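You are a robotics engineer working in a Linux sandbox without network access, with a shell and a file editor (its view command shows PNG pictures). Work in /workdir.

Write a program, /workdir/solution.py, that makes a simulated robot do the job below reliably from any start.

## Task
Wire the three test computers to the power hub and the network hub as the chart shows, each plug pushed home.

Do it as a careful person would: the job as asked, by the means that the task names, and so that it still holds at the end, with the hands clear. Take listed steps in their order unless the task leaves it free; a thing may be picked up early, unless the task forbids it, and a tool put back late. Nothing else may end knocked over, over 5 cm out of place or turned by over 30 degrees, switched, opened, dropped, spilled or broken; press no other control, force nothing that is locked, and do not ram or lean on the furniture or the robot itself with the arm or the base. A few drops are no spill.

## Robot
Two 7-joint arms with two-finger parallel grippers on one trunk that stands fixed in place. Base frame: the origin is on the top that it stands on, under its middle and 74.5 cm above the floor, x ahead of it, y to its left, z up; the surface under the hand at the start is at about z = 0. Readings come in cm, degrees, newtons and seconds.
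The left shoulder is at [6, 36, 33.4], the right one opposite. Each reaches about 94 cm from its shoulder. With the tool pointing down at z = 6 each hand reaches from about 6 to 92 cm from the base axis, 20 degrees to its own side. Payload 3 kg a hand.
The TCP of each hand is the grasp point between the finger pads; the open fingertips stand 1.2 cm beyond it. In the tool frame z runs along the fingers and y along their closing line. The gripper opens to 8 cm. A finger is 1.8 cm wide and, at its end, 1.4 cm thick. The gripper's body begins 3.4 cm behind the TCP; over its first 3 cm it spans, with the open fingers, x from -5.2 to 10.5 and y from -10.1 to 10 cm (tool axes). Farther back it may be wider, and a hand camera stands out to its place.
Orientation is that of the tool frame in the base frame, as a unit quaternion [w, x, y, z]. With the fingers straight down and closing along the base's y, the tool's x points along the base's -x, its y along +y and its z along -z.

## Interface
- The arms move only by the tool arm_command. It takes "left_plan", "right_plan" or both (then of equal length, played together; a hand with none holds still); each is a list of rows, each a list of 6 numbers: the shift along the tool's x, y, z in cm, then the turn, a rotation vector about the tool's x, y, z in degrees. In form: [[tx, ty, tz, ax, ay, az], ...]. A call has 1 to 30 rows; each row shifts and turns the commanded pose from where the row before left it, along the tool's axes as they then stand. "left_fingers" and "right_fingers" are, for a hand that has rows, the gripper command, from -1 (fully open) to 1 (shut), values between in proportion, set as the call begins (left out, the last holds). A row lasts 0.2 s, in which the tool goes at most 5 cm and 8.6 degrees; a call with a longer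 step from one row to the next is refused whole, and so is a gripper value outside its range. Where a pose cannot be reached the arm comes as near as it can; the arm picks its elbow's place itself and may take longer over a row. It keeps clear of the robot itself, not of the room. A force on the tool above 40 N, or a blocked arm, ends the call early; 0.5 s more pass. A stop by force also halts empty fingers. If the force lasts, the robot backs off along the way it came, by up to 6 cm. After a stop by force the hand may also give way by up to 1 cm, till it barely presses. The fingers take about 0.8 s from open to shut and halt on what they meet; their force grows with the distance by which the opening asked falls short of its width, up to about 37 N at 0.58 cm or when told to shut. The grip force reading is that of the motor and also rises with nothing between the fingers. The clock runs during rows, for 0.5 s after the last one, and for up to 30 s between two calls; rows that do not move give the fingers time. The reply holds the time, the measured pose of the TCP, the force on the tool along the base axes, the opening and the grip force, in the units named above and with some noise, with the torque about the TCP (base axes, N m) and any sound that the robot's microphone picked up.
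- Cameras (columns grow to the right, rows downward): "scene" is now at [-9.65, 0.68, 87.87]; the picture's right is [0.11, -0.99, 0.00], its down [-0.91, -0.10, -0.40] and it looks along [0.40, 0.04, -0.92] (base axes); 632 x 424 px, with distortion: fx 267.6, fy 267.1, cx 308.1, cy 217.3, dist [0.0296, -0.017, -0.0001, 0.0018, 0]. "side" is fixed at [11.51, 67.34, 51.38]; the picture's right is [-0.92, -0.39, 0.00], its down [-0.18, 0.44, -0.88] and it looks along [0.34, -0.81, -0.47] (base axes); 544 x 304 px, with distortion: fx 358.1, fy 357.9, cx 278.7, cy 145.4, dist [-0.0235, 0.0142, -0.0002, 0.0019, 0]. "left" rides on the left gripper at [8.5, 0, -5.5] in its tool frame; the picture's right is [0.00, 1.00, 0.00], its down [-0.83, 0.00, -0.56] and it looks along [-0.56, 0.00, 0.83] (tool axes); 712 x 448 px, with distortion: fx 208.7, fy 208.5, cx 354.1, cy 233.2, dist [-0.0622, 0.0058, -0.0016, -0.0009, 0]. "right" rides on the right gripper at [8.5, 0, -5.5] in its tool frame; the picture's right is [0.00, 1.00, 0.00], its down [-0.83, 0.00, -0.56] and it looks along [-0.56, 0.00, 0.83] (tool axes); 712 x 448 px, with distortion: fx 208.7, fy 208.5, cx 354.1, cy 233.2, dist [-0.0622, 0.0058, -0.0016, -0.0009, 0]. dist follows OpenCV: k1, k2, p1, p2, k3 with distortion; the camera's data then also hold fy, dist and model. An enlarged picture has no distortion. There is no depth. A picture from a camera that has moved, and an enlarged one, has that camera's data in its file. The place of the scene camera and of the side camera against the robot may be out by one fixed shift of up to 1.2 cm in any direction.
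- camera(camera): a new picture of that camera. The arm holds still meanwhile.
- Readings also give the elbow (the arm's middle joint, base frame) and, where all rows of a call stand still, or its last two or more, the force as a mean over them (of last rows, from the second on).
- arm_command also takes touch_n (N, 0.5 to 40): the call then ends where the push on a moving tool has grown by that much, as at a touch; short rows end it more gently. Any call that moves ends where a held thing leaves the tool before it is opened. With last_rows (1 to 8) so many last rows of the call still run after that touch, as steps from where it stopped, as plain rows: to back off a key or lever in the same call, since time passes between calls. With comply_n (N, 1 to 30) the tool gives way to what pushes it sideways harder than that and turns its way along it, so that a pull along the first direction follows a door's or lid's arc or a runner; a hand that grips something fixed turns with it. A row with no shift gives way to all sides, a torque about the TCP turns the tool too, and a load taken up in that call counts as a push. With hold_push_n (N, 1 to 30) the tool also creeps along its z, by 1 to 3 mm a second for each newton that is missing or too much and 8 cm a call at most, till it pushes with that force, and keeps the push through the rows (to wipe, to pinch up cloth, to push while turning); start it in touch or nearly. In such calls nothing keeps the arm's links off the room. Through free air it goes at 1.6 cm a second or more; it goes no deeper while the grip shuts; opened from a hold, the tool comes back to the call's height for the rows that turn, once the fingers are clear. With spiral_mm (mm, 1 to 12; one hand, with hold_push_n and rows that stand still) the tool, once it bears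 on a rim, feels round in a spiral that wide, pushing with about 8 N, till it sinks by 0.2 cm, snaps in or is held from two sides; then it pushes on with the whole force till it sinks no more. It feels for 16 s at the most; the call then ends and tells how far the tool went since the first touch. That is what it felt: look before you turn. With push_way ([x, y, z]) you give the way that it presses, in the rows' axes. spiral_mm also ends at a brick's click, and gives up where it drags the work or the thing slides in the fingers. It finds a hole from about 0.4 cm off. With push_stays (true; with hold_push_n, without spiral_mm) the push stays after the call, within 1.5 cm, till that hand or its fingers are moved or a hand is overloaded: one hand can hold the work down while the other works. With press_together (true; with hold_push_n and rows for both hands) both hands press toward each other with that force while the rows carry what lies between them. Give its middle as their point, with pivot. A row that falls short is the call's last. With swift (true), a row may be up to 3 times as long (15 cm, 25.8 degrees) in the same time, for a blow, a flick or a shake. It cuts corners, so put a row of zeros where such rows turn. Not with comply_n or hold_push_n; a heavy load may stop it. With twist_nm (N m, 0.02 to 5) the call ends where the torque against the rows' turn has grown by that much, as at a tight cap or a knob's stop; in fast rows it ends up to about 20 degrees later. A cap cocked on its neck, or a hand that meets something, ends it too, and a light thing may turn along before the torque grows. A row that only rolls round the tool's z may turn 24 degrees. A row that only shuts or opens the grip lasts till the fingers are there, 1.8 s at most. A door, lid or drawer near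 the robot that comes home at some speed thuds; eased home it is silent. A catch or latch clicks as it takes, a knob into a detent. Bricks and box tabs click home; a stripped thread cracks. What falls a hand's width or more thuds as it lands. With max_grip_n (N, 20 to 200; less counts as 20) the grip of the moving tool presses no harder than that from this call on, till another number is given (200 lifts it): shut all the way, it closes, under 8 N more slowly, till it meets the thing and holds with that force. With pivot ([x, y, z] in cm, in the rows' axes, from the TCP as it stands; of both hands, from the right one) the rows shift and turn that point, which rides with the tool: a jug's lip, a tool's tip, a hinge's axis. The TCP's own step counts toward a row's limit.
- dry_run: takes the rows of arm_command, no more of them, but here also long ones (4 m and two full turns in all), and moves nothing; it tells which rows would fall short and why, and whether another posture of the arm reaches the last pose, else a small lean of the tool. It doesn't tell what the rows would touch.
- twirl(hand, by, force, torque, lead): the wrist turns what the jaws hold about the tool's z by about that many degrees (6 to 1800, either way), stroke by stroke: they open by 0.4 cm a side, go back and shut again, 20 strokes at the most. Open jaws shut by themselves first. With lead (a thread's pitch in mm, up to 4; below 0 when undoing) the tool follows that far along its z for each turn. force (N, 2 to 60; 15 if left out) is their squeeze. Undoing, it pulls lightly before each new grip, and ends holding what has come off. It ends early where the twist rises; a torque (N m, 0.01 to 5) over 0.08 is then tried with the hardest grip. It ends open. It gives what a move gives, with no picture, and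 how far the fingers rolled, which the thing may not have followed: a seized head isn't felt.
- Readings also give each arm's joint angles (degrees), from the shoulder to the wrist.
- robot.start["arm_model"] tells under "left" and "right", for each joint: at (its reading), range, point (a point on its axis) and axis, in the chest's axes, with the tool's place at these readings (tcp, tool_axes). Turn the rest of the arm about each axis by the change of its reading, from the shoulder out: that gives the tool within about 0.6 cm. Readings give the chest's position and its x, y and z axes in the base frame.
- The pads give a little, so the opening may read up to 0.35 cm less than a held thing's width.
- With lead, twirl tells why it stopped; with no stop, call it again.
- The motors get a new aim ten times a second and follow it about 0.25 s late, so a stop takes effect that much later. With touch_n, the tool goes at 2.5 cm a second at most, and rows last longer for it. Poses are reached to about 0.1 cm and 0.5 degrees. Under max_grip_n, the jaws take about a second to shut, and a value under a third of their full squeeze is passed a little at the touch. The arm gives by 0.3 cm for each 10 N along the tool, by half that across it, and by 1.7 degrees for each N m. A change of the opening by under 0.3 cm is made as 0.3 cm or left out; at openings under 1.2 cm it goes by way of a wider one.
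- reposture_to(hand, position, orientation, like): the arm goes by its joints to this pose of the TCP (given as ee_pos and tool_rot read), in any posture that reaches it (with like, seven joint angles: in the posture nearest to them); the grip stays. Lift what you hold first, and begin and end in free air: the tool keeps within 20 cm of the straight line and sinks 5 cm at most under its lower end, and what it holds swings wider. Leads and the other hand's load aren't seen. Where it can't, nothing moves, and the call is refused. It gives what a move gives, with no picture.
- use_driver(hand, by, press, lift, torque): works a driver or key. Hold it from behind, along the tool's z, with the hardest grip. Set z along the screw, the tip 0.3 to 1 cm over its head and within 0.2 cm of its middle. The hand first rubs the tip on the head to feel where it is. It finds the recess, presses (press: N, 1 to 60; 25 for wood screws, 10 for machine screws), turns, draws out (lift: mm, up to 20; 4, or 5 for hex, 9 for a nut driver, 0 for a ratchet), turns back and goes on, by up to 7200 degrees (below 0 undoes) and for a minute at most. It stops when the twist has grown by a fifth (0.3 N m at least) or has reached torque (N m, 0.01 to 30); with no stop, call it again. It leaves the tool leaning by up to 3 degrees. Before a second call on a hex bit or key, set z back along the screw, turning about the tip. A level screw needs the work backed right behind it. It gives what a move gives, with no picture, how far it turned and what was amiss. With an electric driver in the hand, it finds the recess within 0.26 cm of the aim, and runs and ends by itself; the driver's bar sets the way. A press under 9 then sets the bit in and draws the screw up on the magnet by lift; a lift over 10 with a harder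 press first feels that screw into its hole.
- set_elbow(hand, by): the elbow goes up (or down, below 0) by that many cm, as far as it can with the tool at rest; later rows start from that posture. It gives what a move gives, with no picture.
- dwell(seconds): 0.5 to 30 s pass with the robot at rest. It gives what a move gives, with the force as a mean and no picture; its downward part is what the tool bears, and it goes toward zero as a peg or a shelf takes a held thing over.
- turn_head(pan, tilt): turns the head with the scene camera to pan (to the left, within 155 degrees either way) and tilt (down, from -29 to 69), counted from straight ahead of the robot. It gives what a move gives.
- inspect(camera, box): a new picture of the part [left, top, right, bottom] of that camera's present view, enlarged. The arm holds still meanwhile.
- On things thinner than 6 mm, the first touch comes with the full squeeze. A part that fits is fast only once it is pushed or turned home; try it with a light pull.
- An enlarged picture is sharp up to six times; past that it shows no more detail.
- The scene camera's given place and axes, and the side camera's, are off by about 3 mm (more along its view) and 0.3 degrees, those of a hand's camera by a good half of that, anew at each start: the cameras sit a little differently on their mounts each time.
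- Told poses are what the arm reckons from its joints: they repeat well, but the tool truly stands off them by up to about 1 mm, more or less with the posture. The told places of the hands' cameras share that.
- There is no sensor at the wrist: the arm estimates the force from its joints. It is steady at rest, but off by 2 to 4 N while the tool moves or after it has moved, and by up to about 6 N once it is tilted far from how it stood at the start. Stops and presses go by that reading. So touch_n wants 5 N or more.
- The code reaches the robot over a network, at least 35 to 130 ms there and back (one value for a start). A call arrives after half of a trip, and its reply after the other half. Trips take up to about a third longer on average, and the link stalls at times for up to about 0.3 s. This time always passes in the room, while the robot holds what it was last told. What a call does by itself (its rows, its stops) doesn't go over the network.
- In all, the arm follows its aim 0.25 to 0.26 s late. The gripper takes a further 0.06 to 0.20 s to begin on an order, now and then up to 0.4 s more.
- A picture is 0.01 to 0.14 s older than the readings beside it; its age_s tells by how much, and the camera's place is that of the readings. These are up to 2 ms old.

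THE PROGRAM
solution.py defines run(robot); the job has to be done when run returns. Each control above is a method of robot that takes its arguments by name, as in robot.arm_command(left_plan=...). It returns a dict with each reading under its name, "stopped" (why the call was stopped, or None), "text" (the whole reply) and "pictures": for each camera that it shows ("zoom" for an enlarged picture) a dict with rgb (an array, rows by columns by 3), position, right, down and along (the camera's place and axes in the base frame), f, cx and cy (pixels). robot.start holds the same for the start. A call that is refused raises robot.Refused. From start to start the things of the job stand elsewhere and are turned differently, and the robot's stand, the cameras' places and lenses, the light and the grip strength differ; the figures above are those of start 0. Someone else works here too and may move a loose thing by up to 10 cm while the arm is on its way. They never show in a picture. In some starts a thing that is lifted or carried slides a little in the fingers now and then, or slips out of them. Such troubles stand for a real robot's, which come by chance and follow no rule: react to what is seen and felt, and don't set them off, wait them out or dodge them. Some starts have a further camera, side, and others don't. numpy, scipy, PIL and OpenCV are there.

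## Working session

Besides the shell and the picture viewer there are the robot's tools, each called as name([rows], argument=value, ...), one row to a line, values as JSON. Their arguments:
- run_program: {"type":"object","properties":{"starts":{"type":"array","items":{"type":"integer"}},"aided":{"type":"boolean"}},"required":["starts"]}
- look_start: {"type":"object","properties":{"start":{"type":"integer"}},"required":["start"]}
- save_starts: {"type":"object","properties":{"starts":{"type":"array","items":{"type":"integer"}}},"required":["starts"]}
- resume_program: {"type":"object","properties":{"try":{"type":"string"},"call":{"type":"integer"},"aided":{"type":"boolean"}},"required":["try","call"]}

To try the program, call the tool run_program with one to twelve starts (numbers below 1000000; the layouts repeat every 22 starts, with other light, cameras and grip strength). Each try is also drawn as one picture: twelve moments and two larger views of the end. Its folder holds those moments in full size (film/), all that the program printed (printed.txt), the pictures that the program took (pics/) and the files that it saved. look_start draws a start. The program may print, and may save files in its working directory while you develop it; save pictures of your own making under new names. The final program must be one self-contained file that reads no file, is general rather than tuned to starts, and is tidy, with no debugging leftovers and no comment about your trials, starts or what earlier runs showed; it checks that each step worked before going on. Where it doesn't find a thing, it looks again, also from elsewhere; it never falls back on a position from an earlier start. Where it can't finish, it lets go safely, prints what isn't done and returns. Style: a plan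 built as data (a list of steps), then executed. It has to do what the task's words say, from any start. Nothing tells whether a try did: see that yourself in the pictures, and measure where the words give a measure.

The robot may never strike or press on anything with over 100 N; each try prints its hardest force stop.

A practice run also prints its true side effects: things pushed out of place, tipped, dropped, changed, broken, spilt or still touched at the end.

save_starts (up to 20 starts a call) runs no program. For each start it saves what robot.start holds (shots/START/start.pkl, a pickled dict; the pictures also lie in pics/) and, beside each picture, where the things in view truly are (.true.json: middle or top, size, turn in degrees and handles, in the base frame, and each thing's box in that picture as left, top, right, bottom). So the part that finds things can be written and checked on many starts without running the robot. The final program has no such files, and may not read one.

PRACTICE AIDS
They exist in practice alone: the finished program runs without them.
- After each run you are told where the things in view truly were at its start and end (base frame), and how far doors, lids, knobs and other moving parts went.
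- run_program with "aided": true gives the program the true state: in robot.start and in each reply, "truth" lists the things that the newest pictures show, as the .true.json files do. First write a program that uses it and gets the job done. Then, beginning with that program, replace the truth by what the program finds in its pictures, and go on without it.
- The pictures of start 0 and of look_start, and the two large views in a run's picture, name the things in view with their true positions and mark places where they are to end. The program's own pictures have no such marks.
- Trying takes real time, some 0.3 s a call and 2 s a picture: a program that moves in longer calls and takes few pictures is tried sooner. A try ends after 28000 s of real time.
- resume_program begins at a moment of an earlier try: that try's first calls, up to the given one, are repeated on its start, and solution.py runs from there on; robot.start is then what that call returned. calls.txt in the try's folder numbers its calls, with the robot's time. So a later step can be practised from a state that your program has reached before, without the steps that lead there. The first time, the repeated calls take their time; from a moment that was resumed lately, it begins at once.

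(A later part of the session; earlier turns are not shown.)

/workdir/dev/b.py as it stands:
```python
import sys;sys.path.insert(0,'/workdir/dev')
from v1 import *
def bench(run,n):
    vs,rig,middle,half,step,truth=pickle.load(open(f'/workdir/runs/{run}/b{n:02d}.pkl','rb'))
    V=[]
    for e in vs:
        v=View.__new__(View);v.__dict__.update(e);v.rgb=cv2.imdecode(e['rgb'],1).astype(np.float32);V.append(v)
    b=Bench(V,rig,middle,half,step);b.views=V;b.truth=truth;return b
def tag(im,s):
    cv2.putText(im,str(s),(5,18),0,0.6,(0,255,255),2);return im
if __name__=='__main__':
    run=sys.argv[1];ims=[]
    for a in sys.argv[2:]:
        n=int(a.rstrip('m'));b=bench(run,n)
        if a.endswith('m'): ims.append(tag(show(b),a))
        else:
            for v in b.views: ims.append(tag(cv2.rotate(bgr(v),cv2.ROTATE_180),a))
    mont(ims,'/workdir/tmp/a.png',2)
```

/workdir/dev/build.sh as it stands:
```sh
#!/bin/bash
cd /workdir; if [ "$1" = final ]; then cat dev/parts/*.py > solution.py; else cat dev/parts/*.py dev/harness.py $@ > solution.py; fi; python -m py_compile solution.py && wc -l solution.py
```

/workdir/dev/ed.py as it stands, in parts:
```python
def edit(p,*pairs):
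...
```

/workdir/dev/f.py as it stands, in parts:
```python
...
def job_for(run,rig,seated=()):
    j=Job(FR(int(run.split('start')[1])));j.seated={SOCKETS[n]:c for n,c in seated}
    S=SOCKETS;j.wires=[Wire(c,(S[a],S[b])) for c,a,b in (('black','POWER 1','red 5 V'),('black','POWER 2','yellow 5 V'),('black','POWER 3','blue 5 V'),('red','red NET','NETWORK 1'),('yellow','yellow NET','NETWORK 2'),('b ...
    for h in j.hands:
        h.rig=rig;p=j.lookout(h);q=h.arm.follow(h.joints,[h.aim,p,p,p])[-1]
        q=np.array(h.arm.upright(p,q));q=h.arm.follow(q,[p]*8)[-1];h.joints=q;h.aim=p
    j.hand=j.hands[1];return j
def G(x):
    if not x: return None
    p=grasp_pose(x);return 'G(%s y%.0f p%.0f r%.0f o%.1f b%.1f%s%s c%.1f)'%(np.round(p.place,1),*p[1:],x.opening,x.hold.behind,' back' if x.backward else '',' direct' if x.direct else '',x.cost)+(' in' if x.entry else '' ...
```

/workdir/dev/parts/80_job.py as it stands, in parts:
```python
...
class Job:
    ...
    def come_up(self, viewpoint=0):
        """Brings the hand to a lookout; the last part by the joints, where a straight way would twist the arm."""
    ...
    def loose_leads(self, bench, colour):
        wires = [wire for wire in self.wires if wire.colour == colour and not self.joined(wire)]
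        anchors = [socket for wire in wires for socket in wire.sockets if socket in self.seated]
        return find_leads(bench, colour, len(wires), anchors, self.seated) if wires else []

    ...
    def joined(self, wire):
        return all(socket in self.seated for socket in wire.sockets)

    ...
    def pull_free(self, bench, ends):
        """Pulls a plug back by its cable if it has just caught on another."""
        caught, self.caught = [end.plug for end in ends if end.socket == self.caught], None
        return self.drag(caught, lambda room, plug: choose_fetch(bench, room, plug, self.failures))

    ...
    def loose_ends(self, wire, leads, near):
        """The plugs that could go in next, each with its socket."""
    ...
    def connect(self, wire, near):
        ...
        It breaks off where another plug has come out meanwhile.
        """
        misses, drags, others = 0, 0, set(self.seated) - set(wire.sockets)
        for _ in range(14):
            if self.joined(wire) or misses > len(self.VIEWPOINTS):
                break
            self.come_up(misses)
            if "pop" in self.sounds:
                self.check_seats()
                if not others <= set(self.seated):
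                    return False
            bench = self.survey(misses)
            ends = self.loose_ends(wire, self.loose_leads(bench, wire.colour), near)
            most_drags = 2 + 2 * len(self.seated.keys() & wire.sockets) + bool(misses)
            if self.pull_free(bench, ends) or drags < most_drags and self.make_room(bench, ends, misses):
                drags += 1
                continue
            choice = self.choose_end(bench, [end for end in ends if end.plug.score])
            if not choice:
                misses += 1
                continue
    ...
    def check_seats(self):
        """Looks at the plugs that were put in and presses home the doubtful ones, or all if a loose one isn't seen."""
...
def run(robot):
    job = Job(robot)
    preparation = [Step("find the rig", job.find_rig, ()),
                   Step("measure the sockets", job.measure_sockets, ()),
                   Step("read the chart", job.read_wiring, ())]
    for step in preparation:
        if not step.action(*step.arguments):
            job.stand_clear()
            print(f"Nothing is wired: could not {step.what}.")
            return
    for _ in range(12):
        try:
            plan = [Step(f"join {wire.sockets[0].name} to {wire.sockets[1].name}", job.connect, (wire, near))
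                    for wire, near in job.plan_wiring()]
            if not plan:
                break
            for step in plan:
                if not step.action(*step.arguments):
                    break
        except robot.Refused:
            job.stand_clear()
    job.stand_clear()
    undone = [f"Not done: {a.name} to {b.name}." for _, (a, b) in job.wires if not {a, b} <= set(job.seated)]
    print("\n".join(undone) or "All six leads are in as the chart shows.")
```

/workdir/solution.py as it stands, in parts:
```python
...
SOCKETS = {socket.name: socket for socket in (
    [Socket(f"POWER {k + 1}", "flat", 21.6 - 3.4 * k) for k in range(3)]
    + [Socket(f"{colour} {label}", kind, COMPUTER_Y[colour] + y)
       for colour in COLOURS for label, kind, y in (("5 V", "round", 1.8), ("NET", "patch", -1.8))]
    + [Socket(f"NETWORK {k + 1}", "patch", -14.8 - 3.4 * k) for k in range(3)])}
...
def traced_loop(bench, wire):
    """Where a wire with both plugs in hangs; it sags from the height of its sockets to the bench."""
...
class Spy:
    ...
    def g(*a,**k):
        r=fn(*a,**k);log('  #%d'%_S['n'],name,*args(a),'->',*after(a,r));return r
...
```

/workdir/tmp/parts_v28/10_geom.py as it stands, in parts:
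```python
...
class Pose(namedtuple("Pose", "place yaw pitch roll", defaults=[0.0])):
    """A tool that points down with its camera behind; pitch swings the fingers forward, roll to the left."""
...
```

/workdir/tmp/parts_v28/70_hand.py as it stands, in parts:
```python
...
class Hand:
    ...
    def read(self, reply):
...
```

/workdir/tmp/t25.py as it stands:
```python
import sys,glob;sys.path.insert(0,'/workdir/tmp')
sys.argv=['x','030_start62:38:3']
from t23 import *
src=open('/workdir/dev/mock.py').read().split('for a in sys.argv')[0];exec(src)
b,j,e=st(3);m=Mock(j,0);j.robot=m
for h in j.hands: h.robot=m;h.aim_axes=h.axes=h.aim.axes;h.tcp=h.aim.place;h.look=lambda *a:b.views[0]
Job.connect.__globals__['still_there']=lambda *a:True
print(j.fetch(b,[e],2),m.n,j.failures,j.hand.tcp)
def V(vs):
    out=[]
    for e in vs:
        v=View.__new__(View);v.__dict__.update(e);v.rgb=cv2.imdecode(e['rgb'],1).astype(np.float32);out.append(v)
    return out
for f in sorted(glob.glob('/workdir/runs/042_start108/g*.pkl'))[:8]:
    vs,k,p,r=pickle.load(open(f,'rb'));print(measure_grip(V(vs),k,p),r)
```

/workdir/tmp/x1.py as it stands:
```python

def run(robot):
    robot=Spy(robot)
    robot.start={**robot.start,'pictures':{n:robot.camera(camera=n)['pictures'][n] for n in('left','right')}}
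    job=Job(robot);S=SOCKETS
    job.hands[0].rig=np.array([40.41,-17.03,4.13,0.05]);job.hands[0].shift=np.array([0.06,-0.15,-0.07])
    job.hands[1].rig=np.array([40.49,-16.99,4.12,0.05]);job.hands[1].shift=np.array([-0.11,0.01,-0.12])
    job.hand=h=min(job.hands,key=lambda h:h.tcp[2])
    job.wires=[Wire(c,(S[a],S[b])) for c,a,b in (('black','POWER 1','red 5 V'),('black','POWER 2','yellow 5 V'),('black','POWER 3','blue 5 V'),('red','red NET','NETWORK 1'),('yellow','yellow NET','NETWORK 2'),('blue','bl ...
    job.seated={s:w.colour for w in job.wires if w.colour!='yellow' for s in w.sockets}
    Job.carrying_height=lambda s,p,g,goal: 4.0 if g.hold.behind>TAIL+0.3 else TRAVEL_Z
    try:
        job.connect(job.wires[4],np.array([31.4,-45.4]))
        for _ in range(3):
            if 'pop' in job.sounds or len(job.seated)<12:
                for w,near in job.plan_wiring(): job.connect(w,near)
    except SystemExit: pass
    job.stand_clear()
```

```bash
cd /workdir; d=$(ls -d runs/* | tail -1); grep -v "loose_leads\|look_closely\|still_there\|choose_draw\|choose_grasp" $d/log.txt | cut -c1-200; sed -i 's/    #PATCH/    Job.carrying_height=lambda s,p,g,goal: 4.0 if g.hold.behind>TAIL+0.3 else TRAVEL_Z/' tmp/x1.py; dev/build.sh tmp/x1.py
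```

```text
  #4 loose_ends -> (E(<yellow patch [ 33.9 -43.8] y-1 s0.92 w1.54> yellow NET t0.6 False) E(<yellow patch [ 32.4 -47.3] y1 s0.91 w1.59> NETWORK 2 t10.4 False))
  #6 chosen <yellow patch [ 34.  -43.6] y2 s1.00 w1.44> G([ 29.9 -43.7   1.6] y2 p-22 r0 o2.0 b4.3 c5.1) yellow NET right
  #11 pick_up -> True (0.30) 0.03
  #20 put_down P([ 29.4 -26.2   1.6] y2 p-22 r0) 7.40 ->
  #23 loose_ends -> (E(<yellow patch [ 33.1 -46.2] y-52 s0.99 w1.35> NETWORK 2 t0.0 False) E(<yellow patch [ 33.3 -25.3] y20 s1.00 w1.44> yellow NET t0.3 False))
  #27 chosen <yellow patch [ 33.4 -25. ] y19 s1.00 w1.44> G([ 32.5 -25.3   1.4] y19 p4 r0 o2.3 b0.7 direct c1.2) yellow NET left
  #32 pick_up -> True (1.37) 0.29
      regrip 7 [ 0.92 -1.07  4.  ] [0.35 0.23 7.85]
      heard#41 snap [ 38.   -18.82   4.94]
  #44 push_in yellow NET -> True
  #47 loose_ends -> (E(<yellow patch [ 32.4 -41.9] y-67 s0.96 w1.40> NETWORK 2 t0.0 True))
  #47 choose_swing B08 L <yellow patch [ 32.4 -41.9] y-67 s0.96 w1.40> -> G([ 24.2 -25.7   1.4] y-93 p4 r-0 o2.0 b18.3 c2.7) leave P([ 24.4 -25.8   1.9] y-129 p4 r-0)
  #47 choose_swing B08 R <yellow patch [ 32.4 -41.9] y-67 s0.96 w1.40> -> None None
  #52 pick_up -> True (0.37) -0.01
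  #62 loose_ends -> (E(<yellow patch [ 32.5 -41.3] y-64 s0.92 w1.39> NETWORK 2 t0.0 True))
  #62 choose_swing B10 L <yellow patch [ 32.5 -41.3] y-64 s0.92 w1.39> -> G([ 24.1 -26.2   1.4] y-97 p4 r-0 o2.0 b17.3 c2.6) leave P([ 23.7 -25.9   1.9] y-139 p4 r-0)
  #62 choose_swing B10 R <yellow patch [ 32.5 -41.3] y-64 s0.92 w1.39> -> None None
  #67 pick_up -> True (0.37) -0.07
  #77 loose_ends -> (E(<yellow patch [ 31.8 -40.4] y-61 s0.91 w1.37> NETWORK 2 t0.0 True))
  #77 choose_swing B12 L <yellow patch [ 31.8 -40.4] y-61 s0.91 w1.37> -> G([ 23.5 -25.4   1.4] y-105 p4 r-0 o2.0 b17.3 c2.6) leave P([ 23.2 -25.1   1.9] y-141 p4 r-0)
  #77 choose_swing B12 R <yellow patch [ 31.8 -40.4] y-61 s0.91 w1.37> -> None None
  #82 pick_up -> True (0.37) 0.09
  #92 loose_ends -> (E(<yellow patch [ 31.2 -39.5] y-59 s0.82 w1.01> NETWORK 2 t0.0 True))
  #92 choose_swing B14 L <yellow patch [ 31.2 -39.5] y-59 s0.82 w1.01> -> G([ 22.9 -25.6   1.4] y-98 p4 r-0 o2.0 b16.3 c2.4) leave P([ 22.1 -25.    1.9] y-128 p4 r-0)
  #92 choose_swing B14 R <yellow patch [ 31.2 -39.5] y-59 s0.82 w1.01> -> None None
  #97 pick_up -> True (0.36) -0.01
  #107 loose_ends -> (E(<yellow patch [ 28.9 -37.7] y-55 s0.00 w2.50> NETWORK 2 t0.0 False))
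  #107 choose_end -> None
  #111 loose_ends -> (E(<yellow patch [ 29.4 -37.5] y-45 s0.86 w0.83> NETWORK 2 t0.0 False))
  #113 chosen <yellow patch [ 29.7 -38.1] y-50 s0.81 w1.14> G([ 29.5 -37.8   1.5] y-50 p12 r-0 o2.2 b0.0 direct c1.6) in[-1.  -1.6] NETWORK 2 left
  #121 pick_up -> True (1.39) 0.06
      wary True
      grip 20 [ 0.35 -0.93 12.  ] [0. 0. 0.]
      heard#130 snap [ 38.86 -35.2    5.07]
  #133 push_in NETWORK 2 -> True
  #136 connect yellow NET-NETWORK 2 -> True t=946 cpu=36 

2331 solution.py
```

resume_program(try="053_start260", call=372)

```text
start 260: the program ran to its end; ended at 832 s after 79 calls; force stops 0; side effects: none; picture: runs/055_start260/film.png
truly, at the start (base frame, cm): power lead middle [21.7, 6.6, 0.3]; flat power plug middle [31.7, 8.3, 0.5], turned -93.0 degrees; round power plug middle [31.4, 3.7, 0.6], turned -93.0 degrees; power lead middle [17.9, -2.8, 0.3]; flat power plug middle [28.0, -3.2, 0.5], turned -106.0 degrees; round power plug middle [26.8, -7.7, 0.6], turned -106.0 degrees; power lead middle [26.4, -14.1, 0.3]; flat power plug middle [34.5, -7.5, 0.5], turned -61.0 degrees; round power plug middle [35.9, -12.0, 0.6], turned -60.0 degrees; red patch lead middle [14.6, -21.8, 0.4]; red patch plug middle [24.9, -21.9, 0.7], turned -104.0 degrees; red patch plug middle [23.9, -26.5, 0.6], turned -103.0 degrees; yellow patch lead middle [30.3, -50.0, 0.3]; yellow patch plug middle [37.0, -42.3, 0.6], turned -54.0 degrees; yellow patch plug middle [39.8, -46.0, 0.6], turned -54.0 degrees; blue patch lead middle [25.3, -21.2, 0.4]
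truly, at the end (base frame, cm): power lead middle [29.8, -1.3, 2.4]; flat power plug middle [39.1, 4.6, 4.2], turned -90.0 degrees; round power plug middle [39.2, -7.2, 4.1], turned -90.0 degrees; power lead middle [30.3, -7.0, 2.5]; flat power plug middle [39.1, 1.2, 4.2], turned -89.0 degrees; round power plug middle [39.2, -15.2, 4.2], turned -90.0 degrees; power lead middle [31.3, -12.8, 2.3]; flat power plug middle [39.1, -2.2, 4.1], turned -89.0 degrees; round power plug middle [39.2, -23.2, 4.2], turned -90.0 degrees; red patch lead middle [31.0, -21.1, 2.7]; red patch plug middle [39.3, -10.8, 4.2], turned -90.0 degrees; red patch plug middle [39.4, -31.8, 4.2], turned -91.0 degrees; yellow patch lead middle [30.4, -27.5, 2.5]; yellow patch plug middle [39.4, -18.8, 4.2], turned -90.0 degrees; yellow patch plug middle [39.4, -35.2, 4.2], turned -90.0 degrees; blue patch lead middle [31.3, -28.9, 3.0]
```

```bash
cd /workdir; d=$(ls -d runs/* | tail -1); grep -v "loose_leads\|look_closely\|still_there\|choose_draw\|choose_grasp" $d/log.txt | cut -c1-200
```

```text
  #4 loose_ends -> (E(<yellow patch [ 33.9 -43.8] y-1 s0.92 w1.54> yellow NET t0.6 False) E(<yellow patch [ 32.4 -47.3] y1 s0.91 w1.59> NETWORK 2 t10.4 False))
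  #6 chosen <yellow patch [ 34.  -43.6] y2 s1.00 w1.44> G([ 29.9 -43.7   1.6] y1 p-22 r0 o2.0 b4.3 c5.1) yellow NET right
  #11 pick_up -> True (0.33) -0.02
  #20 put_down P([ 29.4 -26.1   1.6] y1 p-22 r0) 4.00 ->
  #23 loose_ends -> (E(<yellow patch [ 33.4 -27.2] y-1 s0.73 w0.69> yellow NET t1.3 True) E(<yellow patch [ 32.8 -46.4] y-47 s0.99 w1.42> NETWORK 2 t3.8 False))
  #23 choose_swing B04 R <yellow patch [ 33.4 -27.2] y-1 s0.73 w0.69> -> None None
  #23 choose_swing B04 L <yellow patch [ 33.4 -27.2] y-1 s0.73 w0.69> -> None None
  #27 chosen <yellow patch [ 33.6 -27. ] y-2 s0.91 w1.25> G([ 33.4 -27.1   1.4] y8 p4 r0 o2.6 b0.0 direct c2.0) in[ 2.4 -2.1] yellow NET left
  #35 pick_up -> True (1.39) 0.04
      wary True
      grip 7 [ 0.22 -0.82  4.  ] [0. 0. 0.]
      heard#44 snap [ 38.94 -18.83   5.03]
  #47 push_in yellow NET -> True
  #53 loose_ends -> (E(<yellow patch [ 33.2 -44. ] y-71 s0.99 w1.42> NETWORK 2 t0.0 False))
  #57 chosen <yellow patch [ 33.1 -43.9] y-70 s1.00 w1.45> G([ 32.9 -43.5   1.6] y-90 p-22 r-0 o3.0 b0.7 direct c1.6) NETWORK 2 right
  #62 pick_up -> True (1.39) 0.05
      regrip 11 [  0.47  -1.01 -22.  ] [-0.43  0.07  2.28]
      stop#71 touch [ 38.52 -35.17   5.1 ]
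      stop#73 it sank and bears again, or is held from two sides; the comm [ 38.99 -35.17   5.17]
      spiral#73 [ 38.99 -35.17   5.17]
      heard#73 snap [ 38.99 -35.17   5.17]
  #76 push_in NETWORK 2 -> True
  #76 connect yellow NET-NETWORK 2 -> True t=825 cpu=22 
```

```bash
cd /workdir; python - <<'EOF'
s=open('/workdir/tmp/x1.py').read()
s=s.replace("    try:\n","""    global choose_rest
    _cr=choose_rest;once=[Pose(np.array([29.4,-24.1,1.57]),1.0,-22.0)]
    choose_rest=lambda *a: once.pop() if once else _cr(*a)
    try:
""",1)
open('/workdir/tmp/x1.py','w').write(s)
EOF
dev/build.sh tmp/x1.py
```

```text
2334 solution.py
```

resume_program(try="053_start260", call=372)

```text
start 260: the program ran to its end; ended at 1082 s after 225 calls; force stops 0; side effects: none; picture: runs/056_start260/film.png
truly, at the start (base frame, cm): power lead middle [21.7, 6.6, 0.3]; flat power plug middle [31.7, 8.3, 0.5], turned -93.0 degrees; round power plug middle [31.4, 3.7, 0.6], turned -93.0 degrees; power lead middle [17.9, -2.8, 0.3]; flat power plug middle [28.0, -3.2, 0.5], turned -106.0 degrees; round power plug middle [26.8, -7.7, 0.6], turned -106.0 degrees; power lead middle [26.4, -14.1, 0.3]; flat power plug middle [34.5, -7.5, 0.5], turned -61.0 degrees; round power plug middle [35.9, -12.0, 0.6], turned -60.0 degrees; red patch lead middle [14.6, -21.8, 0.4]; red patch plug middle [24.9, -21.9, 0.7], turned -104.0 degrees; red patch plug middle [23.9, -26.5, 0.6], turned -103.0 degrees; yellow patch lead middle [30.3, -50.0, 0.3]; yellow patch plug middle [37.0, -42.3, 0.6], turned -54.0 degrees; yellow patch plug middle [39.8, -46.0, 0.6], turned -54.0 degrees; blue patch lead middle [25.3, -21.2, 0.4]
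truly, at the end (base frame, cm): power lead middle [29.7, -1.3, 3.1]; flat power plug middle [39.1, 4.6, 4.2], turned -90.0 degrees; round power plug middle [39.1, -7.2, 4.2], turned -90.0 degrees; power lead middle [30.2, -7.0, 3.4]; flat power plug middle [39.1, 1.2, 4.2], turned -89.0 degrees; round power plug middle [39.2, -15.2, 4.2], turned -91.0 degrees; power lead middle [32.0, -15.1, 3.6]; flat power plug middle [39.0, -2.5, 4.2], turned -81.0 degrees; round power plug middle [39.1, -23.2, 4.3], turned -90.0 degrees; red patch lead middle [30.8, -20.2, 3.4]; red patch plug middle [39.3, -10.9, 4.3], turned -88.0 degrees; red patch plug middle [39.2, -31.6, 4.2], turned -97.0 degrees; yellow patch lead middle [30.4, -27.3, 2.3]; yellow patch plug middle [39.4, -18.8, 4.2], turned -90.0 degrees; yellow patch plug middle [39.4, -35.2, 4.2], turned -90.0 degrees; blue patch lead middle [31.0, -29.2, 2.6]
```

```bash
cd /workdir; d=$(ls -d runs/* | tail -1); grep -v "loose_leads\|look_closely\|still_there\|choose_draw\|choose_grasp" $d/log.txt | cut -c1-200; python dev/q.py $(basename $d) 0 9
```

```text
  #4 loose_ends -> (E(<yellow patch [ 33.9 -43.8] y-1 s0.92 w1.54> yellow NET t0.6 False) E(<yellow patch [ 32.4 -47.3] y1 s0.91 w1.59> NETWORK 2 t10.4 False))
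  #6 chosen <yellow patch [ 34.  -43.6] y2 s1.00 w1.44> G([ 29.9 -43.7   1.6] y-1 p-22 r-0 o2.0 b4.3 c5.1) yellow NET right
  #11 pick_up -> True (0.33) -0.08
  #20 put_down P([ 29.4 -24.1   1.6] y1 p-22 r0) 4.00 ->
  #23 loose_ends -> (E(<yellow patch [ 32.6 -45.7] y-53 s0.99 w1.36> NETWORK 2 t0.0 False) E(<yellow patch [ 33.5 -25.1] y2 s0.86 w1.36> yellow NET t0.3 False))
  #27 chosen <yellow patch [ 33.7 -24.9] y3 s0.85 w1.30> G([ 32.7 -24.9   1.4] y3 p4 r0 o2.2 b0.7 direct c2.7) in[3.  4.7] yellow NET left
      stop#32 touch [ 33.15 -24.5    2.62]
      stop#34 touch [ 33.5  -24.2    2.47]
      stop#37 touch [ 33.49 -23.98   6.1 ]
      stop#39 touch [ 35.4  -23.96   8.34]
      heard#39 pop [ 35.4  -23.96   8.34]
      snag#34 8
  #42 pick_up -> False () 18.51
      seat 7 POWER 1 True
      seat 8 POWER 2 True
      seat 9 POWER 3 True
      seat 10 red 5 V True
      seat 11 red NET True
      seat 12 yellow 5 V True
      seat 13 blue 5 V False
      seat 14 blue NET True
      seat 15 NETWORK 1 True
      seat 16 NETWORK 3 True
  #59 press_home blue 5 V -> None
  #59 check_seats -> 9
  #59 connect yellow NET-NETWORK 2 -> False t=785 cpu=15 

      seat 17 POWER 1 True
      seat 18 POWER 2 True
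      seat 19 POWER 3 True
      seat 20 red 5 V True
      seat 21 red NET True
      seat 22 yellow 5 V True
      seat 23 blue NET True
      seat 24 NETWORK 1 True
      seat 25 NETWORK 3 True
  #70 check_seats -> 9
  #73 plan_wiring -> ((POWER 3-blue 5 V None) (yellow NET-NETWORK 2 [ 33.16 -35.29]))
  #75 loose_ends -> (E(<black round [ 36.2 -22.2] y7 s0.81 w1.03> blue 5 V t0.0 False))
  #77 chosen <black round [ 36.3 -22.1] y7 s0.86 w1.15> G([ 28.9 -20.8   1.4] y-79 p4 r-0 o2.0 b9.3 c6.1) blue 5 V left
  #82 pick_up -> True (0.07 0.33) 0.13
      stop#84 touch [ 27.4  -15.78   4.15]
      stop#89 touch [ 27.65 -15.73   7.66]
      snag#86 6
  #92 put_down P([ 26.2 -12.9   1.4] y-40 p4 r0) 4.00 ->
  #95 loose_ends -> (E(<black round [ 35.7 -18.1] y2 s0.91 w1.14> blue 5 V t0.0 False))
  #97 chosen <black round [ 35.6 -18.1] y4 s0.94 w1.15> G([ 32.9 -18.2   1.4] y4 p4 r0 o2.3 b2.5 c4.1) blue 5 V left
  #102 pick_up -> True (0.46) -0.03
  #110 put_down P([ 28.4 -17.3   1.4] y-40 p4 r0) 7.40 ->
  #113 loose_ends -> (E(<black round [ 30.4 -18.5] y-27 s0.88 w1.08> blue 5 V t0.0 False))
  #115 chosen <black round [ 30.4 -18.4] y-26 s0.96 w1.15> G([ 30.3 -18.4   1.4] y-26 p4 r-0 o2.0 b0.0 direct c0.0) blue 5 V left
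  #120 pick_up -> True (1.07) 0.02
      regrip 36 [ 0.22 -0.86  4.  ] [-0.32  0.03  1.55]
      heard#129 snap [ 39.12 -23.17   5.  ]
  #132 push_in blue 5 V -> True
  #132 connect POWER 3-blue 5 V -> True t=907 cpu=32 

  #136 loose_ends -> (E(<yellow patch [ 33.6 -25. ] y0 s0.60 w0.51> yellow NET t0.8 False) E(<yellow patch [ 32.7 -45.6] y-53 s0.99 w1.36> NETWORK 2 t1.0 False))
  #140 chosen <yellow patch [ 32.6 -45.5] y-52 s1.00 w1.45> G([ 32.  -45.1   2. ] y-62 p-16 r10 o2.6 b0.7 direct c2.1) NETWORK 2 right
  #145 pick_up -> True (1.39) 0.06
      regrip 40 [  0.58  -1.33 -16.  ] [-0.07 -0.2   1.55]
      stop#154 touch [ 37.59 -35.23   5.61]
      stop#156 it sank and bears again, or is held from two sides; the comm [ 38.32 -35.2    5.75]
      spiral#156 [ 38.32 -35.2    5.75]
      grip 41 [  0.5   -1.53 -14.45] [0. 0. 0.]
      heard#166 snap [ 38.67 -35.2    5.67]
  #169 push_in NETWORK 2 -> True
  #173 loose_ends -> (E(<yellow patch [ 33.8 -25.4] y23 s0.72 w1.38> yellow NET t0.0 False))
  #177 chosen <yellow patch [ 34.  -25.2] y23 s0.80 w1.40> G([ 29.2 -27.9   1.4] y38 p4 r0 o2.0 b5.3 c4.8) yellow NET left
  #182 pick_up -> True (0.36) 0.04
      stop#189 touch [ 27.48 -25.68   8.22]
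      snag#186 6
  #192 put_down P([ 27.2 -25.6   1.4] y40 p4 r0) 4.00 ->
  #195 loose_ends -> (E(<yellow patch [ 32.5 -23.5] y32 s0.83 w1.36> yellow NET t0.0 False))
  #197 chosen <yellow patch [ 32.5 -23.5] y32 s0.79 w1.40> G([ 32.3 -23.5   1.6] y32 p4 r-5 o2.2 b0.0 direct c2.4) in[1.6 2.5] yellow NET left
  #205 pick_up -> True (1.37) 0.08
      wary True
      grip 48 [ 0.22 -1.02  4.  ] [0. 0. 0.]
      stop#214 touch [ 38.59 -18.78   5.19]
      stop#216 it sank and bears again, or is held from two sides; the comm [ 39.04 -18.77   5.27]
      spiral#216 [ 39.04 -18.77   5.27]
      heard#216 snap [ 39.04 -18.77   5.27]
  #219 push_in yellow NET -> True
  #222 connect yellow NET-NETWORK 2 -> True t=1077 cpu=51 

9
```

```bash
cd /workdir; cat > tmp/e.py <<'EOF'
from ed import edit
edit('parts/80_job.py',
('''        self.check_seats()
        for hand in self.hands:
            hand.unreached.clear()
''','''        self.check_seats()
        self.come_up()
        for hand in self.hands:
            hand.unreached.clear()
'''),
("            if not plan:\n","            if not plan and \"pop\" not in job.sounds:\n"))
EOF
cd dev; PYTHONPATH=. python ../tmp/e.py; cd ..; dev/build.sh; cat > tmp/t31.py <<'EOF'
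import sys;sys.path.insert(0,'/workdir/dev')
from f import *
run='053_start260'
base=[('POWER 1','black'),('red 5 V','black'),('POWER 2','black'),('yellow 5 V','black'),('POWER 3','black'),('blue 5 V','black'),('red NET','red'),('NETWORK 1','red'),('blue NET','blue'),('NETWORK 3','blue')]
for n,extra in ((63,[]),(66,[]),(71,[('NETWORK 2','yellow')])):
    b=bench(run,n);j=job_for(run,b.rig,base+extra)
    j.loops={w:traced_loop(b,w) for w in j.wires if j.joined(w)}
    w=j.wires[4];ends=j.loose_ends(w,j.loose_leads(b,'yellow'),None)
    j.use=lambda h:print(' hand',h.name)
    j.pick_up=lambda p,g:print(' pick',G(g),np.round(g.leave.place,1))
    print(n,j.pull_free(b,ends));j.caught=SOCKETS['yellow NET'];print(n,j.pull_free(b,ends),j.caught)
EOF
python tmp/t31.py; python tmp/t9.py 1 18 | tail -2; python tmp/t25.py | tail -3; dev/build.sh final; python -m pyflakes solution.py 2>&1 | head; awk 'length>120' solution.py; grep -n "open(\|pickle\|truth\|print(" solution.py; head -30 solution.py; rm -rf tmp/parts_v29; cp -r dev/parts tmp/parts_v29
```

```text
2314 solution.py
63 False
 hand left
 pick G([ 27.  -27.4   1.5] y-123 p12 r-0 o2.4 b6.8 back c2.1) leave [ 20.4 -29.7   2. ]
63 True None
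66 False
 hand left
 pick G([ 27.  -27.    1.5] y-122 p12 r-0 o2.4 b6.8 back c2.1) leave [ 20.4 -29.3   2. ]
66 True None
71 False
 hand left
 pick G([ 28.  -26.8   1.4] y-141 p4 r-0 o2.4 b5.3 back c4.9) in leave [ 21.5 -29.5   1.9]
71 True None
1 K2>1 red blu K3>3 yel K1>2 0.6 | K2 d4.0 [-4.9 -1.6] 1.4 ; red d5.4 [-3.6  0.3] 1.5
18 red blu K3>3 K2>2 K1>1 yel 0.6 | K3 d4.4 [-4.5 -2.9] 0.5 ; blu d5.3 [-3.7  0.3] 0.8 ; yel d2.5 [-6.6  1.5] 2.3
[ 0.216 -1.103  4.   ] [ 0.216 -1.103  4.   ]
[ 0.916 -0.77   4.   ] [ 0.916 -0.77   4.   ]
[ 0.216 -0.87   4.   ] [ 0.216 -0.87   4.   ]
2193 solution.py
python3.13: No module named pyflakes
2178:            print(f"Nothing is wired: could not {step.what}.")
2193:    print("\n".join(undone) or "All six leads are in as the chart shows.")
"""Wires the three test computers to the power hub and the network hub as the chart shows.

Lengths are in cm, angles in degrees and forces in N, in the base frame unless said otherwise.
"""
import functools
import itertools
from collections import Counter, namedtuple

import cv2
import numpy as np
from scipy import ndimage, signal
from scipy.spatial.transform import Rotation

UP = np.array([0.0, 0.0, 1.0])
TOOL_DOWN = np.diag([-1.0, 1.0, -1.0])
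CAMERA_PLACE = np.array([8.5, 0.0, -5.5])
CAMERA_AXES = np.array([[0.0, 1.0, 0.0], [-0.8266, 0.0, -0.5628], [-0.5628, 0.0, 0.8266]])


# ------------------------------------------------------------------ geometry

def turn(yaw=0.0, pitch=0.0, roll=0.0):
    """Axes (forward, left, up) of a thing headed at yaw, nose up by pitch, its left side raised by roll."""
    (cy, cp, cr), (sy, sp, sr) = np.cos(np.radians([yaw, pitch, roll])), np.sin(np.radians([yaw, pitch, roll]))
    return (np.array([[cy, -sy, 0], [sy, cy, 0], [0, 0, 1]]) @ np.array([[1, 0, 0], [0, cr, -sr], [0, sr, cr]])
            @ np.array([[cp, 0, -sp], [0, 1, 0], [sp, 0, cp]]))


class Pose(namedtuple("Pose", "place yaw pitch roll", defaults=[0.0])):
    """A tool that points down with its camera behind; pitch swings the fingers forward, roll to the left."""
```

run_program(starts=[300,301,302,303,304,305])

```text
start 300: the program ran to its end; ended at 777 s after 425 calls; force stops 0; side effects: none; picture: runs/057_start300/film.png
truly, at the start (base frame, cm): power lead middle [28.9, 24.8, 0.3]; flat power plug middle [38.4, 21.5, 0.5], turned -122.0 degrees; round power plug middle [36.0, 17.6, 0.6], turned -122.0 degrees; power lead middle [24.1, 10.5, 0.3]; flat power plug middle [34.2, 10.9, 0.5], turned -101.0 degrees; round power plug middle [33.4, 6.4, 0.6], turned -101.0 degrees; power lead middle [18.6, -3.5, 0.4]; flat power plug middle [28.5, -1.2, 0.5], turned -90.0 degrees; round power plug middle [28.3, -6.0, 0.6], turned -90.0 degrees; red patch lead middle [18.6, -18.5, 0.3]; red patch plug middle [28.8, -20.3, 0.6], turned -113.0 degrees; red patch plug middle [27.0, -24.6, 0.6], turned -113.0 degrees; yellow patch lead middle [29.3, -30.7, 0.3]; yellow patch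 plug middle [39.2, -33.6, 0.6], turned -119.0 degrees; yellow patch plug middle [36.9, -37.6, 0.6], turned -119.0 degrees; blue patch lead middle [20.6, -8.2, 0.3]
truly, at the end (base frame, cm): power lead middle [29.8, 8.7, 2.4]; flat power plug middle [39.2, 14.6, 4.2], turned -90.0 degrees; round power plug middle [39.2, 2.8, 4.2], turned -90.0 degrees; power lead middle [30.4, 3.0, 2.4]; flat power plug middle [39.2, 11.2, 4.2], turned -90.0 degrees; round power plug middle [39.2, -5.2, 4.2], turned -90.0 degrees; power lead middle [32.0, -4.0, 3.3]; flat power plug middle [39.1, 7.7, 4.2], turned -87.0 degrees; round power plug middle [39.1, -13.3, 4.2], turned -87.0 degrees; red patch lead middle [30.9, -11.3, 3.0]; red patch plug middle [39.4, -0.8, 4.2], turned -90.0 degrees; red patch plug middle [39.4, -21.8, 4.2], turned -90.0 degrees; yellow patch lead middle [30.1, -16.6, 4.4]; yellow patch plug middle [39.4, -8.8, 4.2], turned -90.0 degrees; yellow patch plug middle [39.3, -25.1, 4.2], turned -91.0 degrees; blue patch lead middle [29.9, -22.6, 2.3]
All six leads are in as the chart shows.

start 301: the program ran to its end; ended at 979 s after 539 calls; force stops 0; side effects: none; picture: runs/057_start301/film.png
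truly, at the start (base frame, cm): power lead middle [31.1, 15.7, 0.3]; flat power plug middle [37.7, 23.4, 0.5], turned -54.0 degrees; round power plug middle [40.4, 19.7, 0.6], turned -54.0 degrees; power lead middle [14.5, 2.5, 0.4]; flat power plug middle [24.7, 2.6, 0.5], turned -102.0 degrees; round power plug middle [23.5, -1.9, 0.6], turned -103.0 degrees; power lead middle [23.3, -1.9, 0.3]; flat power plug middle [33.1, 0.7, 0.5], turned -88.0 degrees; round power plug middle [33.2, -3.9, 0.6], turned -88.0 degrees; red patch lead middle [20.8, -18.0, 0.3]; red patch plug middle [31.1, -17.4, 0.6], turned -100.0 degrees; red patch plug middle [30.3, -22.0, 0.6], turned -100.0 degrees; yellow patch lead middle [27.9, -39.3, 0.3]; yellow patch plug middle [36.6, -33.7, 0.6], turned -70.0 degrees; yellow patch plug middle [38.1, -38.1, 0.6], turned -70.0 degrees; blue patch lead middle [22.1, -9.7, 0.3]
truly, at the end (base frame, cm): power lead middle [29.8, 8.6, 2.7]; flat power plug middle [39.2, 14.6, 4.2], turned -90.0 degrees; round power plug middle [39.2, 2.8, 4.2], turned -90.0 degrees; power lead middle [33.3, 0.0, 3.1]; flat power plug middle [39.1, 7.8, 4.1], turned -90.0 degrees; round power plug middle [39.1, -13.2, 4.1], turned -90.0 degrees; power lead middle [30.4, 2.8, 2.2]; flat power plug middle [39.1, 11.2, 4.2], turned -90.0 degrees; round power plug middle [39.2, -5.2, 4.2], turned -90.0 degrees; red patch lead middle [31.0, -11.2, 2.6]; red patch plug middle [39.4, -0.8, 4.2], turned -90.0 degrees; red patch plug middle [39.4, -21.8, 4.2], turned -90.0 degrees; yellow patch lead middle [32.5, -16.0, 3.1]; yellow patch plug middle [39.4, -8.8, 4.2], turned -90.0 degrees; yellow patch plug middle [39.4, -25.2, 4.2], turned -90.0 degrees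; blue patch lead middle [29.8, -22.6, 2.3]
All six leads are in as the chart shows.

start 302: the program ran to its end; ended at 984 s after 537 calls; force stops 0; side effects: none; picture: runs/057_start302/film.png
truly, at the start (base frame, cm): power lead middle [38.7, 2.7, 0.3]; flat power plug middle [45.0, 10.5, 0.5], turned -52.0 degrees; round power plug middle [47.9, 6.9, 0.6], turned -52.0 degrees; power lead middle [28.5, -8.4, 0.4]; flat power plug middle [38.3, -4.0, 0.5], turned -78.0 degrees; round power plug middle [37.9, -8.8, 0.6], turned -74.0 degrees; power lead middle [25.5, -14.1, 0.4]; flat power plug middle [34.8, -13.5, 0.5], turned -104.0 degrees; round power plug middle [35.4, -18.0, 0.6], turned -100.0 degrees; red patch lead middle [26.8, -37.8, 0.3]; red patch plug middle [36.3, -34.7, 0.6], turned -77.0 degrees; red patch plug middle [37.3, -39.2, 0.6], turned -77.0 degrees; yellow patch lead middle [18.5, -48.1, 0.3]; yellow patch plug middle [26.4, -41.5, 0.6], turned -63.0 degrees; yellow patch plug middle [28.5, -45.6, 0.6], turned -63.0 degrees; blue patch lead middle [30.1, -23.3, 0.3]
truly, at the end (base frame, cm): power lead middle [40.0, -19.3, 2.8]; flat power plug middle [44.0, -7.5, 4.0], turned -79.0 degrees; round power plug middle [44.2, -28.2, 4.2], turned -90.0 degrees; power lead middle [36.4, -5.1, 2.5]; flat power plug middle [44.2, -0.4, 4.2], turned -90.0 degrees; round power plug middle [44.2, -12.2, 4.2], turned -91.0 degrees; power lead middle [35.4, -11.4, 2.5]; flat power plug middle [44.2, -3.8, 4.2], turned -90.0 degrees; round power plug middle [44.2, -20.2, 4.2], turned -90.0 degrees; red patch lead middle [36.1, -26.0, 2.7]; red patch plug middle [44.4, -15.8, 4.2], turned -90.0 degrees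; red patch plug middle [44.4, -36.8, 4.2], turned -90.0 degrees; yellow patch lead middle [35.3, -31.8, 2.7]; yellow patch plug middle [44.4, -23.8, 4.2], turned -90.0 degrees; yellow patch plug middle [44.4, -40.2, 4.2], turned -90.0 degrees; blue patch lead middle [34.8, -37.5, 2.3]
All six leads are in as the chart shows.

start 303: the program ran to its end; ended at 851 s after 484 calls; force stops 0; side effects: none; picture: runs/057_start303/film.png
truly, at the start (base frame, cm): power lead middle [19.2, 20.7, 0.3]; flat power plug middle [29.3, 20.7, 0.5], turned -103.0 degrees; round power plug middle [28.3, 16.2, 0.6], turned -103.0 degrees; power lead middle [18.4, 9.8, 0.3]; flat power plug middle [28.3, 11.3, 0.5], turned -94.0 degrees; round power plug middle [28.0, 6.7, 0.6], turned -94.0 degrees; power lead middle [20.8, 0.3, 0.3]; flat power plug middle [30.9, 0.5, 0.5], turned -102.0 degrees; round power plug middle [30.0, -4.0, 0.6], turned -102.0 degrees; red patch lead middle [19.2, -17.7, 0.3]; red patch plug middle [29.5, -18.7, 0.6], turned -108.0 degrees; red patch plug middle [28.1, -23.0, 0.6], turned -108.0 degrees; yellow patch lead middle [27.0, -36.4, 0.3]; yellow patch plug middle [37.1, -34.8, 0.6], turned -94.0 degrees; yellow patch plug middle [36.8, -39.4, 0.6], turned -94.0 degrees; blue patch lead middle [24.9, -10.9, 0.3]
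truly, at the end (base frame, cm): power lead middle [29.8, 8.7, 2.3]; flat power plug middle [39.1, 14.6, 4.2], turned -90.0 degrees; round power plug middle [39.2, 2.8, 4.1], turned -90.0 degrees; power lead middle [30.4, 3.0, 2.2]; flat power plug middle [39.1, 11.2, 4.2], turned -90.0 degrees; round power plug middle [39.2, -5.2, 4.1], turned -90.0 degrees; power lead middle [31.3, -2.8, 2.2]; flat power plug middle [39.1, 7.8, 4.2], turned -89.0 degrees; round power plug middle [39.1, -13.2, 4.1], turned -91.0 degrees; red patch lead middle [31.1, -11.2, 2.5]; red patch plug middle [39.4, -0.8, 4.2], turned -90.0 degrees; red patch plug middle [39.4, -21.8, 4.2], turned -90.0 degrees; yellow patch lead middle [30.3, -17.2, 2.6]; yellow patch plug middle [39.4, -8.8, 4.2], turned -90.0 degrees; yellow patch plug middle [39.4, -25.2, 4.2], turned -90.0 degrees; blue patch lead middle [29.9, -22.6, 2.2]
All six leads are in as the chart shows.

start 304: the program ran to its end; ended at 1031 s after 541 calls; force stops 0; side effects: none; picture: runs/057_start304/film.png
truly, at the start (base frame, cm): power lead middle [21.7, 6.6, 0.3]; flat power plug middle [31.7, 8.3, 0.5], turned -93.0 degrees; round power plug middle [31.4, 3.7, 0.6], turned -93.0 degrees; power lead middle [17.9, -2.8, 0.3]; flat power plug middle [28.0, -3.2, 0.5], turned -106.0 degrees; round power plug middle [26.8, -7.7, 0.6], turned -106.0 degrees; power lead middle [26.4, -14.1, 0.3]; flat power plug middle [34.5, -7.5, 0.5], turned -61.0 degrees; round power plug middle [35.9, -12.0, 0.6], turned -60.0 degrees; red patch lead middle [14.6, -21.8, 0.4]; red patch plug middle [24.9, -21.9, 0.7], turned -104.0 degrees; red patch plug middle [23.9, -26.5, 0.6], turned -103.0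 degrees; yellow patch lead middle [30.3, -50.0, 0.3]; yellow patch plug middle [37.0, -42.3, 0.6], turned -54.0 degrees; yellow patch plug middle [39.8, -46.0, 0.6], turned -54.0 degrees; blue patch lead middle [25.3, -21.2, 0.4]
truly, at the end (base frame, cm): power lead middle [29.7, -1.3, 2.9]; flat power plug middle [39.1, 4.6, 4.3], turned -89.0 degrees; round power plug middle [39.2, -7.2, 4.2], turned -90.0 degrees; power lead middle [30.2, -7.0, 2.7]; flat power plug middle [39.1, 1.2, 4.2], turned -90.0 degrees; round power plug middle [39.2, -15.2, 4.1], turned -90.0 degrees; power lead middle [31.2, -12.7, 2.5]; flat power plug middle [39.2, -2.2, 4.2], turned -90.0 degrees; round power plug middle [39.2, -23.2, 4.2], turned -90.0 degrees; red patch lead middle [31.7, -20.4, 3.2]; red patch plug middle [39.4, -10.8, 4.2], turned -90.0 degrees; red patch plug middle [39.3, -31.7, 4.2], turned -93.0 degrees; yellow patch lead middle [32.9, -25.8, 3.5]; yellow patch plug middle [39.4, -18.8, 4.2], turned -90.0 degrees; yellow patch plug middle [39.4, -35.1, 4.2], turned -91.0 degrees; blue patch lead middle [29.9, -32.7, 2.3]
All six leads are in as the chart shows.

start 305: the program ran to its end; ended at 673 s after 389 calls; force stops 0; side effects: none; picture: runs/057_start305/film.png
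truly, at the start (base frame, cm): power lead middle [27.9, 17.4, 0.3]; flat power plug middle [38.0, 16.2, 0.5], turned -110.0 degrees; round power plug middle [36.4, 11.9, 0.6], turned -110.0 degrees; power lead middle [29.4, 4.8, 0.3]; flat power plug middle [39.4, 3.3, 0.5], turned -112.0 degrees; round power plug middle [37.7, -1.0, 0.6], turned -112.0 degrees; power lead middle [25.6, -5.2, 0.3]; flat power plug middle [35.6, -6.3, 0.5], turned -109.0 degrees; round power plug middle [34.1, -10.6, 0.6], turned -109.0 degrees; red patch lead middle [23.4, -30.3, 0.3]; red patch plug middle [32.5, -25.4, 0.6], turned -75.0 degrees; red patch plug middle [33.7, -29.8, 0.6], turned -75.0 degrees; yellow patch lead middle [29.0, -37.1, 0.3]; yellow patch plug middle [39.3, -36.7, 0.6], turned -101.0 degrees; yellow patch plug middle [38.4, -41.2, 0.6], turned -101.0 degrees; blue patch lead middle [27.1, -18.9, 0.3]
truly, at the end (base frame, cm): power lead middle [35.4, -2.0, 2.2]; flat power plug middle [44.1, 6.2, 4.2], turned -90.0 degrees; round power plug middle [44.2, -10.2, 4.2], turned -90.0 degrees; power lead middle [34.9, 4.0, 2.2]; flat power plug middle [44.2, 9.6, 4.2], turned -90.0 degrees; round power plug middle [44.2, -2.2, 4.2], turned -90.0 degrees; power lead middle [36.2, -7.8, 2.5]; flat power plug middle [44.1, 2.7, 4.1], turned -89.0 degrees; round power plug middle [44.2, -18.2, 4.2], turned -90.0 degrees; red patch lead middle [36.1, -16.1, 2.7]; red patch plug middle [44.4, -5.8, 4.2], turned -90.0 degrees; red patch plug middle [44.4, -26.8, 4.2], turned -90.0 degrees; yellow patch lead middle [35.3, -21.9, 2.7]; yellow patch plug middle [44.4, -13.8, 4.2], turned -90.0 degrees; yellow patch plug middle [44.4, -30.2, 4.2], turned -90.0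 degrees; blue patch lead middle [34.9, -27.7, 2.3]
All six leads are in as the chart shows.
```

```bash
cd /workdir; cat dev/parts/*.py | cmp - solution.py && echo "solution.py is the clean build"; ls runs/057_start302/pics | grep png | tail -24; tail -62 runs/057_start302/calls.txt | awk '{printf "%s:%s:%s ", $1,$2,$4}'
```

```text
solution.py is the clean build
474_zoom.png
485_zoom.png
486_zoom.png
488_zoom.png
500_zoom.png
501_zoom.png
503_zoom.png
515_zoom.png
516_zoom.png
518_zoom.png
529_zoom.png
530_zoom.png
532_zoom.png
544_zoom.png
545_zoom.png
549_zoom.png
551_zoom.png
560_zoom.png
562_zoom.png
575_zoom.png
577_zoom.png
579_zoom.png
581_zoom.png
583_zoom.png
476:877.2:arm_command 477:877.3:inspect 478:877.4:inspect 479:884.3:arm_command 480:884.3:inspect 481:885.7:arm_command 482:888.9:arm_command 483:890.5:arm_command 484:891.4:arm_command 485:893.0:arm_command 486:894.0:arm_command 487:895.3:arm_command 488:898.1:arm_command 489:903.0:arm_command 490:907.4:arm_command 491:907.5:inspect 492:907.5:inspect 493:912.6:reposture_to 494:914.4:reposture_to 495:916.8:arm_command 496:916.8:inspect 497:920.2:arm_command 498:920.2:inspect 499:921.6:arm_command 500:924.2:arm_command 501:925.1:arm_command 502:926.9:arm_command 503:928.5:arm_command 504:930.0:arm_command 505:932.9:arm_command 506:937.3:arm_command 507:937.4:inspect 508:938.9:arm_command 509:939.0:inspect 510:941.1:arm_command 511:942.5:arm_command 512:943.5:arm_command 513:947.0:arm_command 514:947.8:arm_command 515:949.3:arm_command 516:950.9:arm_command 517:952.5:arm_command 518:953.2:arm_command 519:958.1:arm_command 520:961.1:arm_command 521:961.1:inspect 522:962.8:arm_command 523:962.9:inspect 524:964.3:arm_command 525:964.4:inspect 526:965.8:arm_command 527:965.9:inspect 528:967.5:arm_command 529:967.6:inspect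 530:970.5:arm_command 531:974.3:arm_command 532:975.1:arm_command 533:976.5:arm_command 534:978.0:arm_command 535:981.0:arm_command 536:982.8:reposture_to 537:984.2:arm_command 
```

View /workdir/runs/057_start302/film.png

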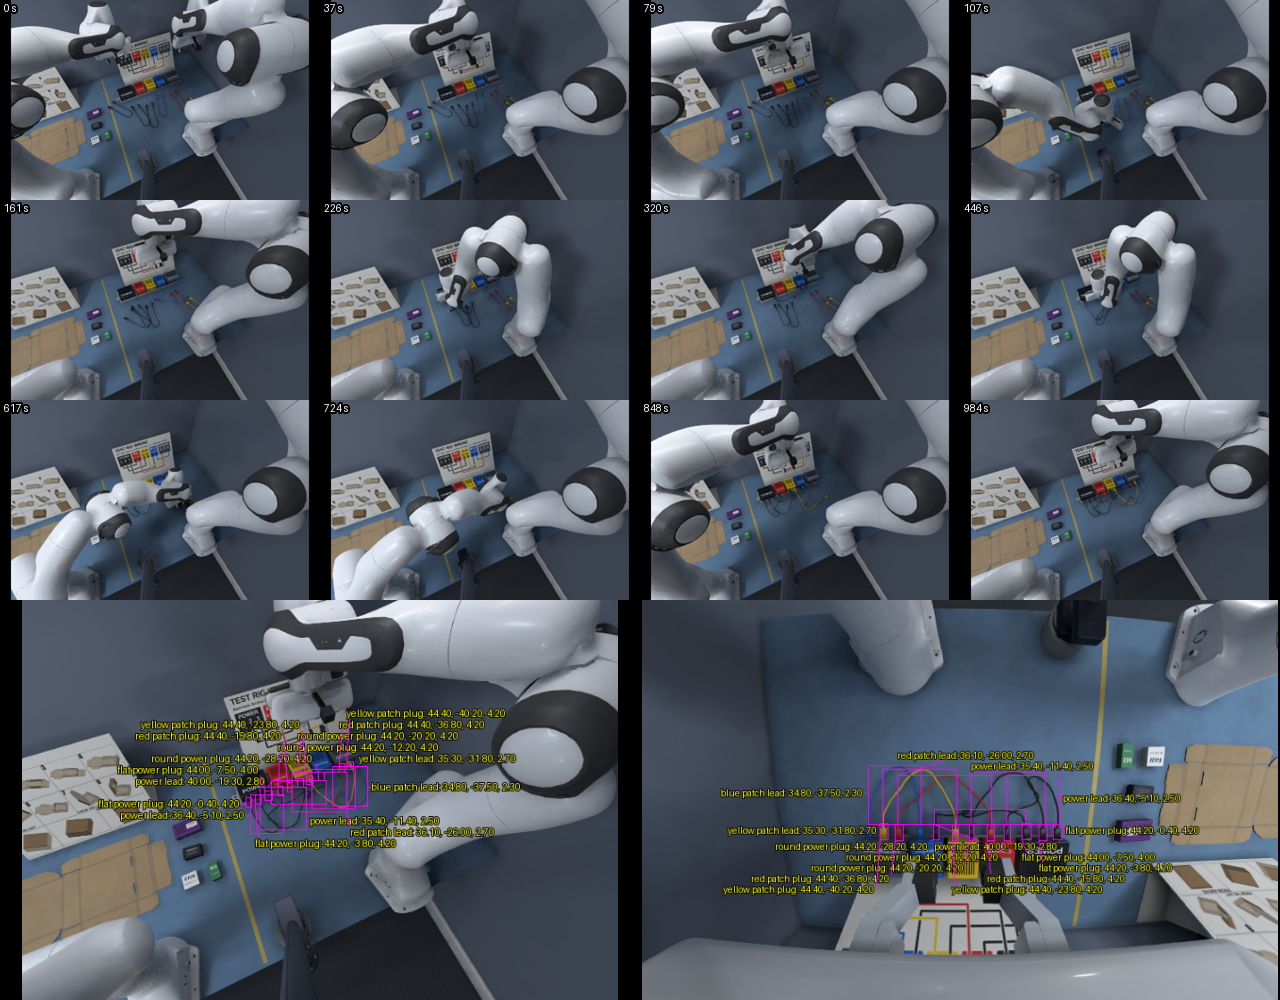

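```bash
cd /workdir; python - <<'EOF'
import cv2,numpy as np
P='runs/057_start302/pics/'
ims=[cv2.resize(cv2.imread(P+f'{n}_zoom.png'),(712,448)) for n in (544,545,575,577)]
cv2.imwrite('tmp/c302.png',np.vstack([np.hstack(ims[:2]),np.hstack(ims[2:])]))
EOF
```

```text
(no output)
```

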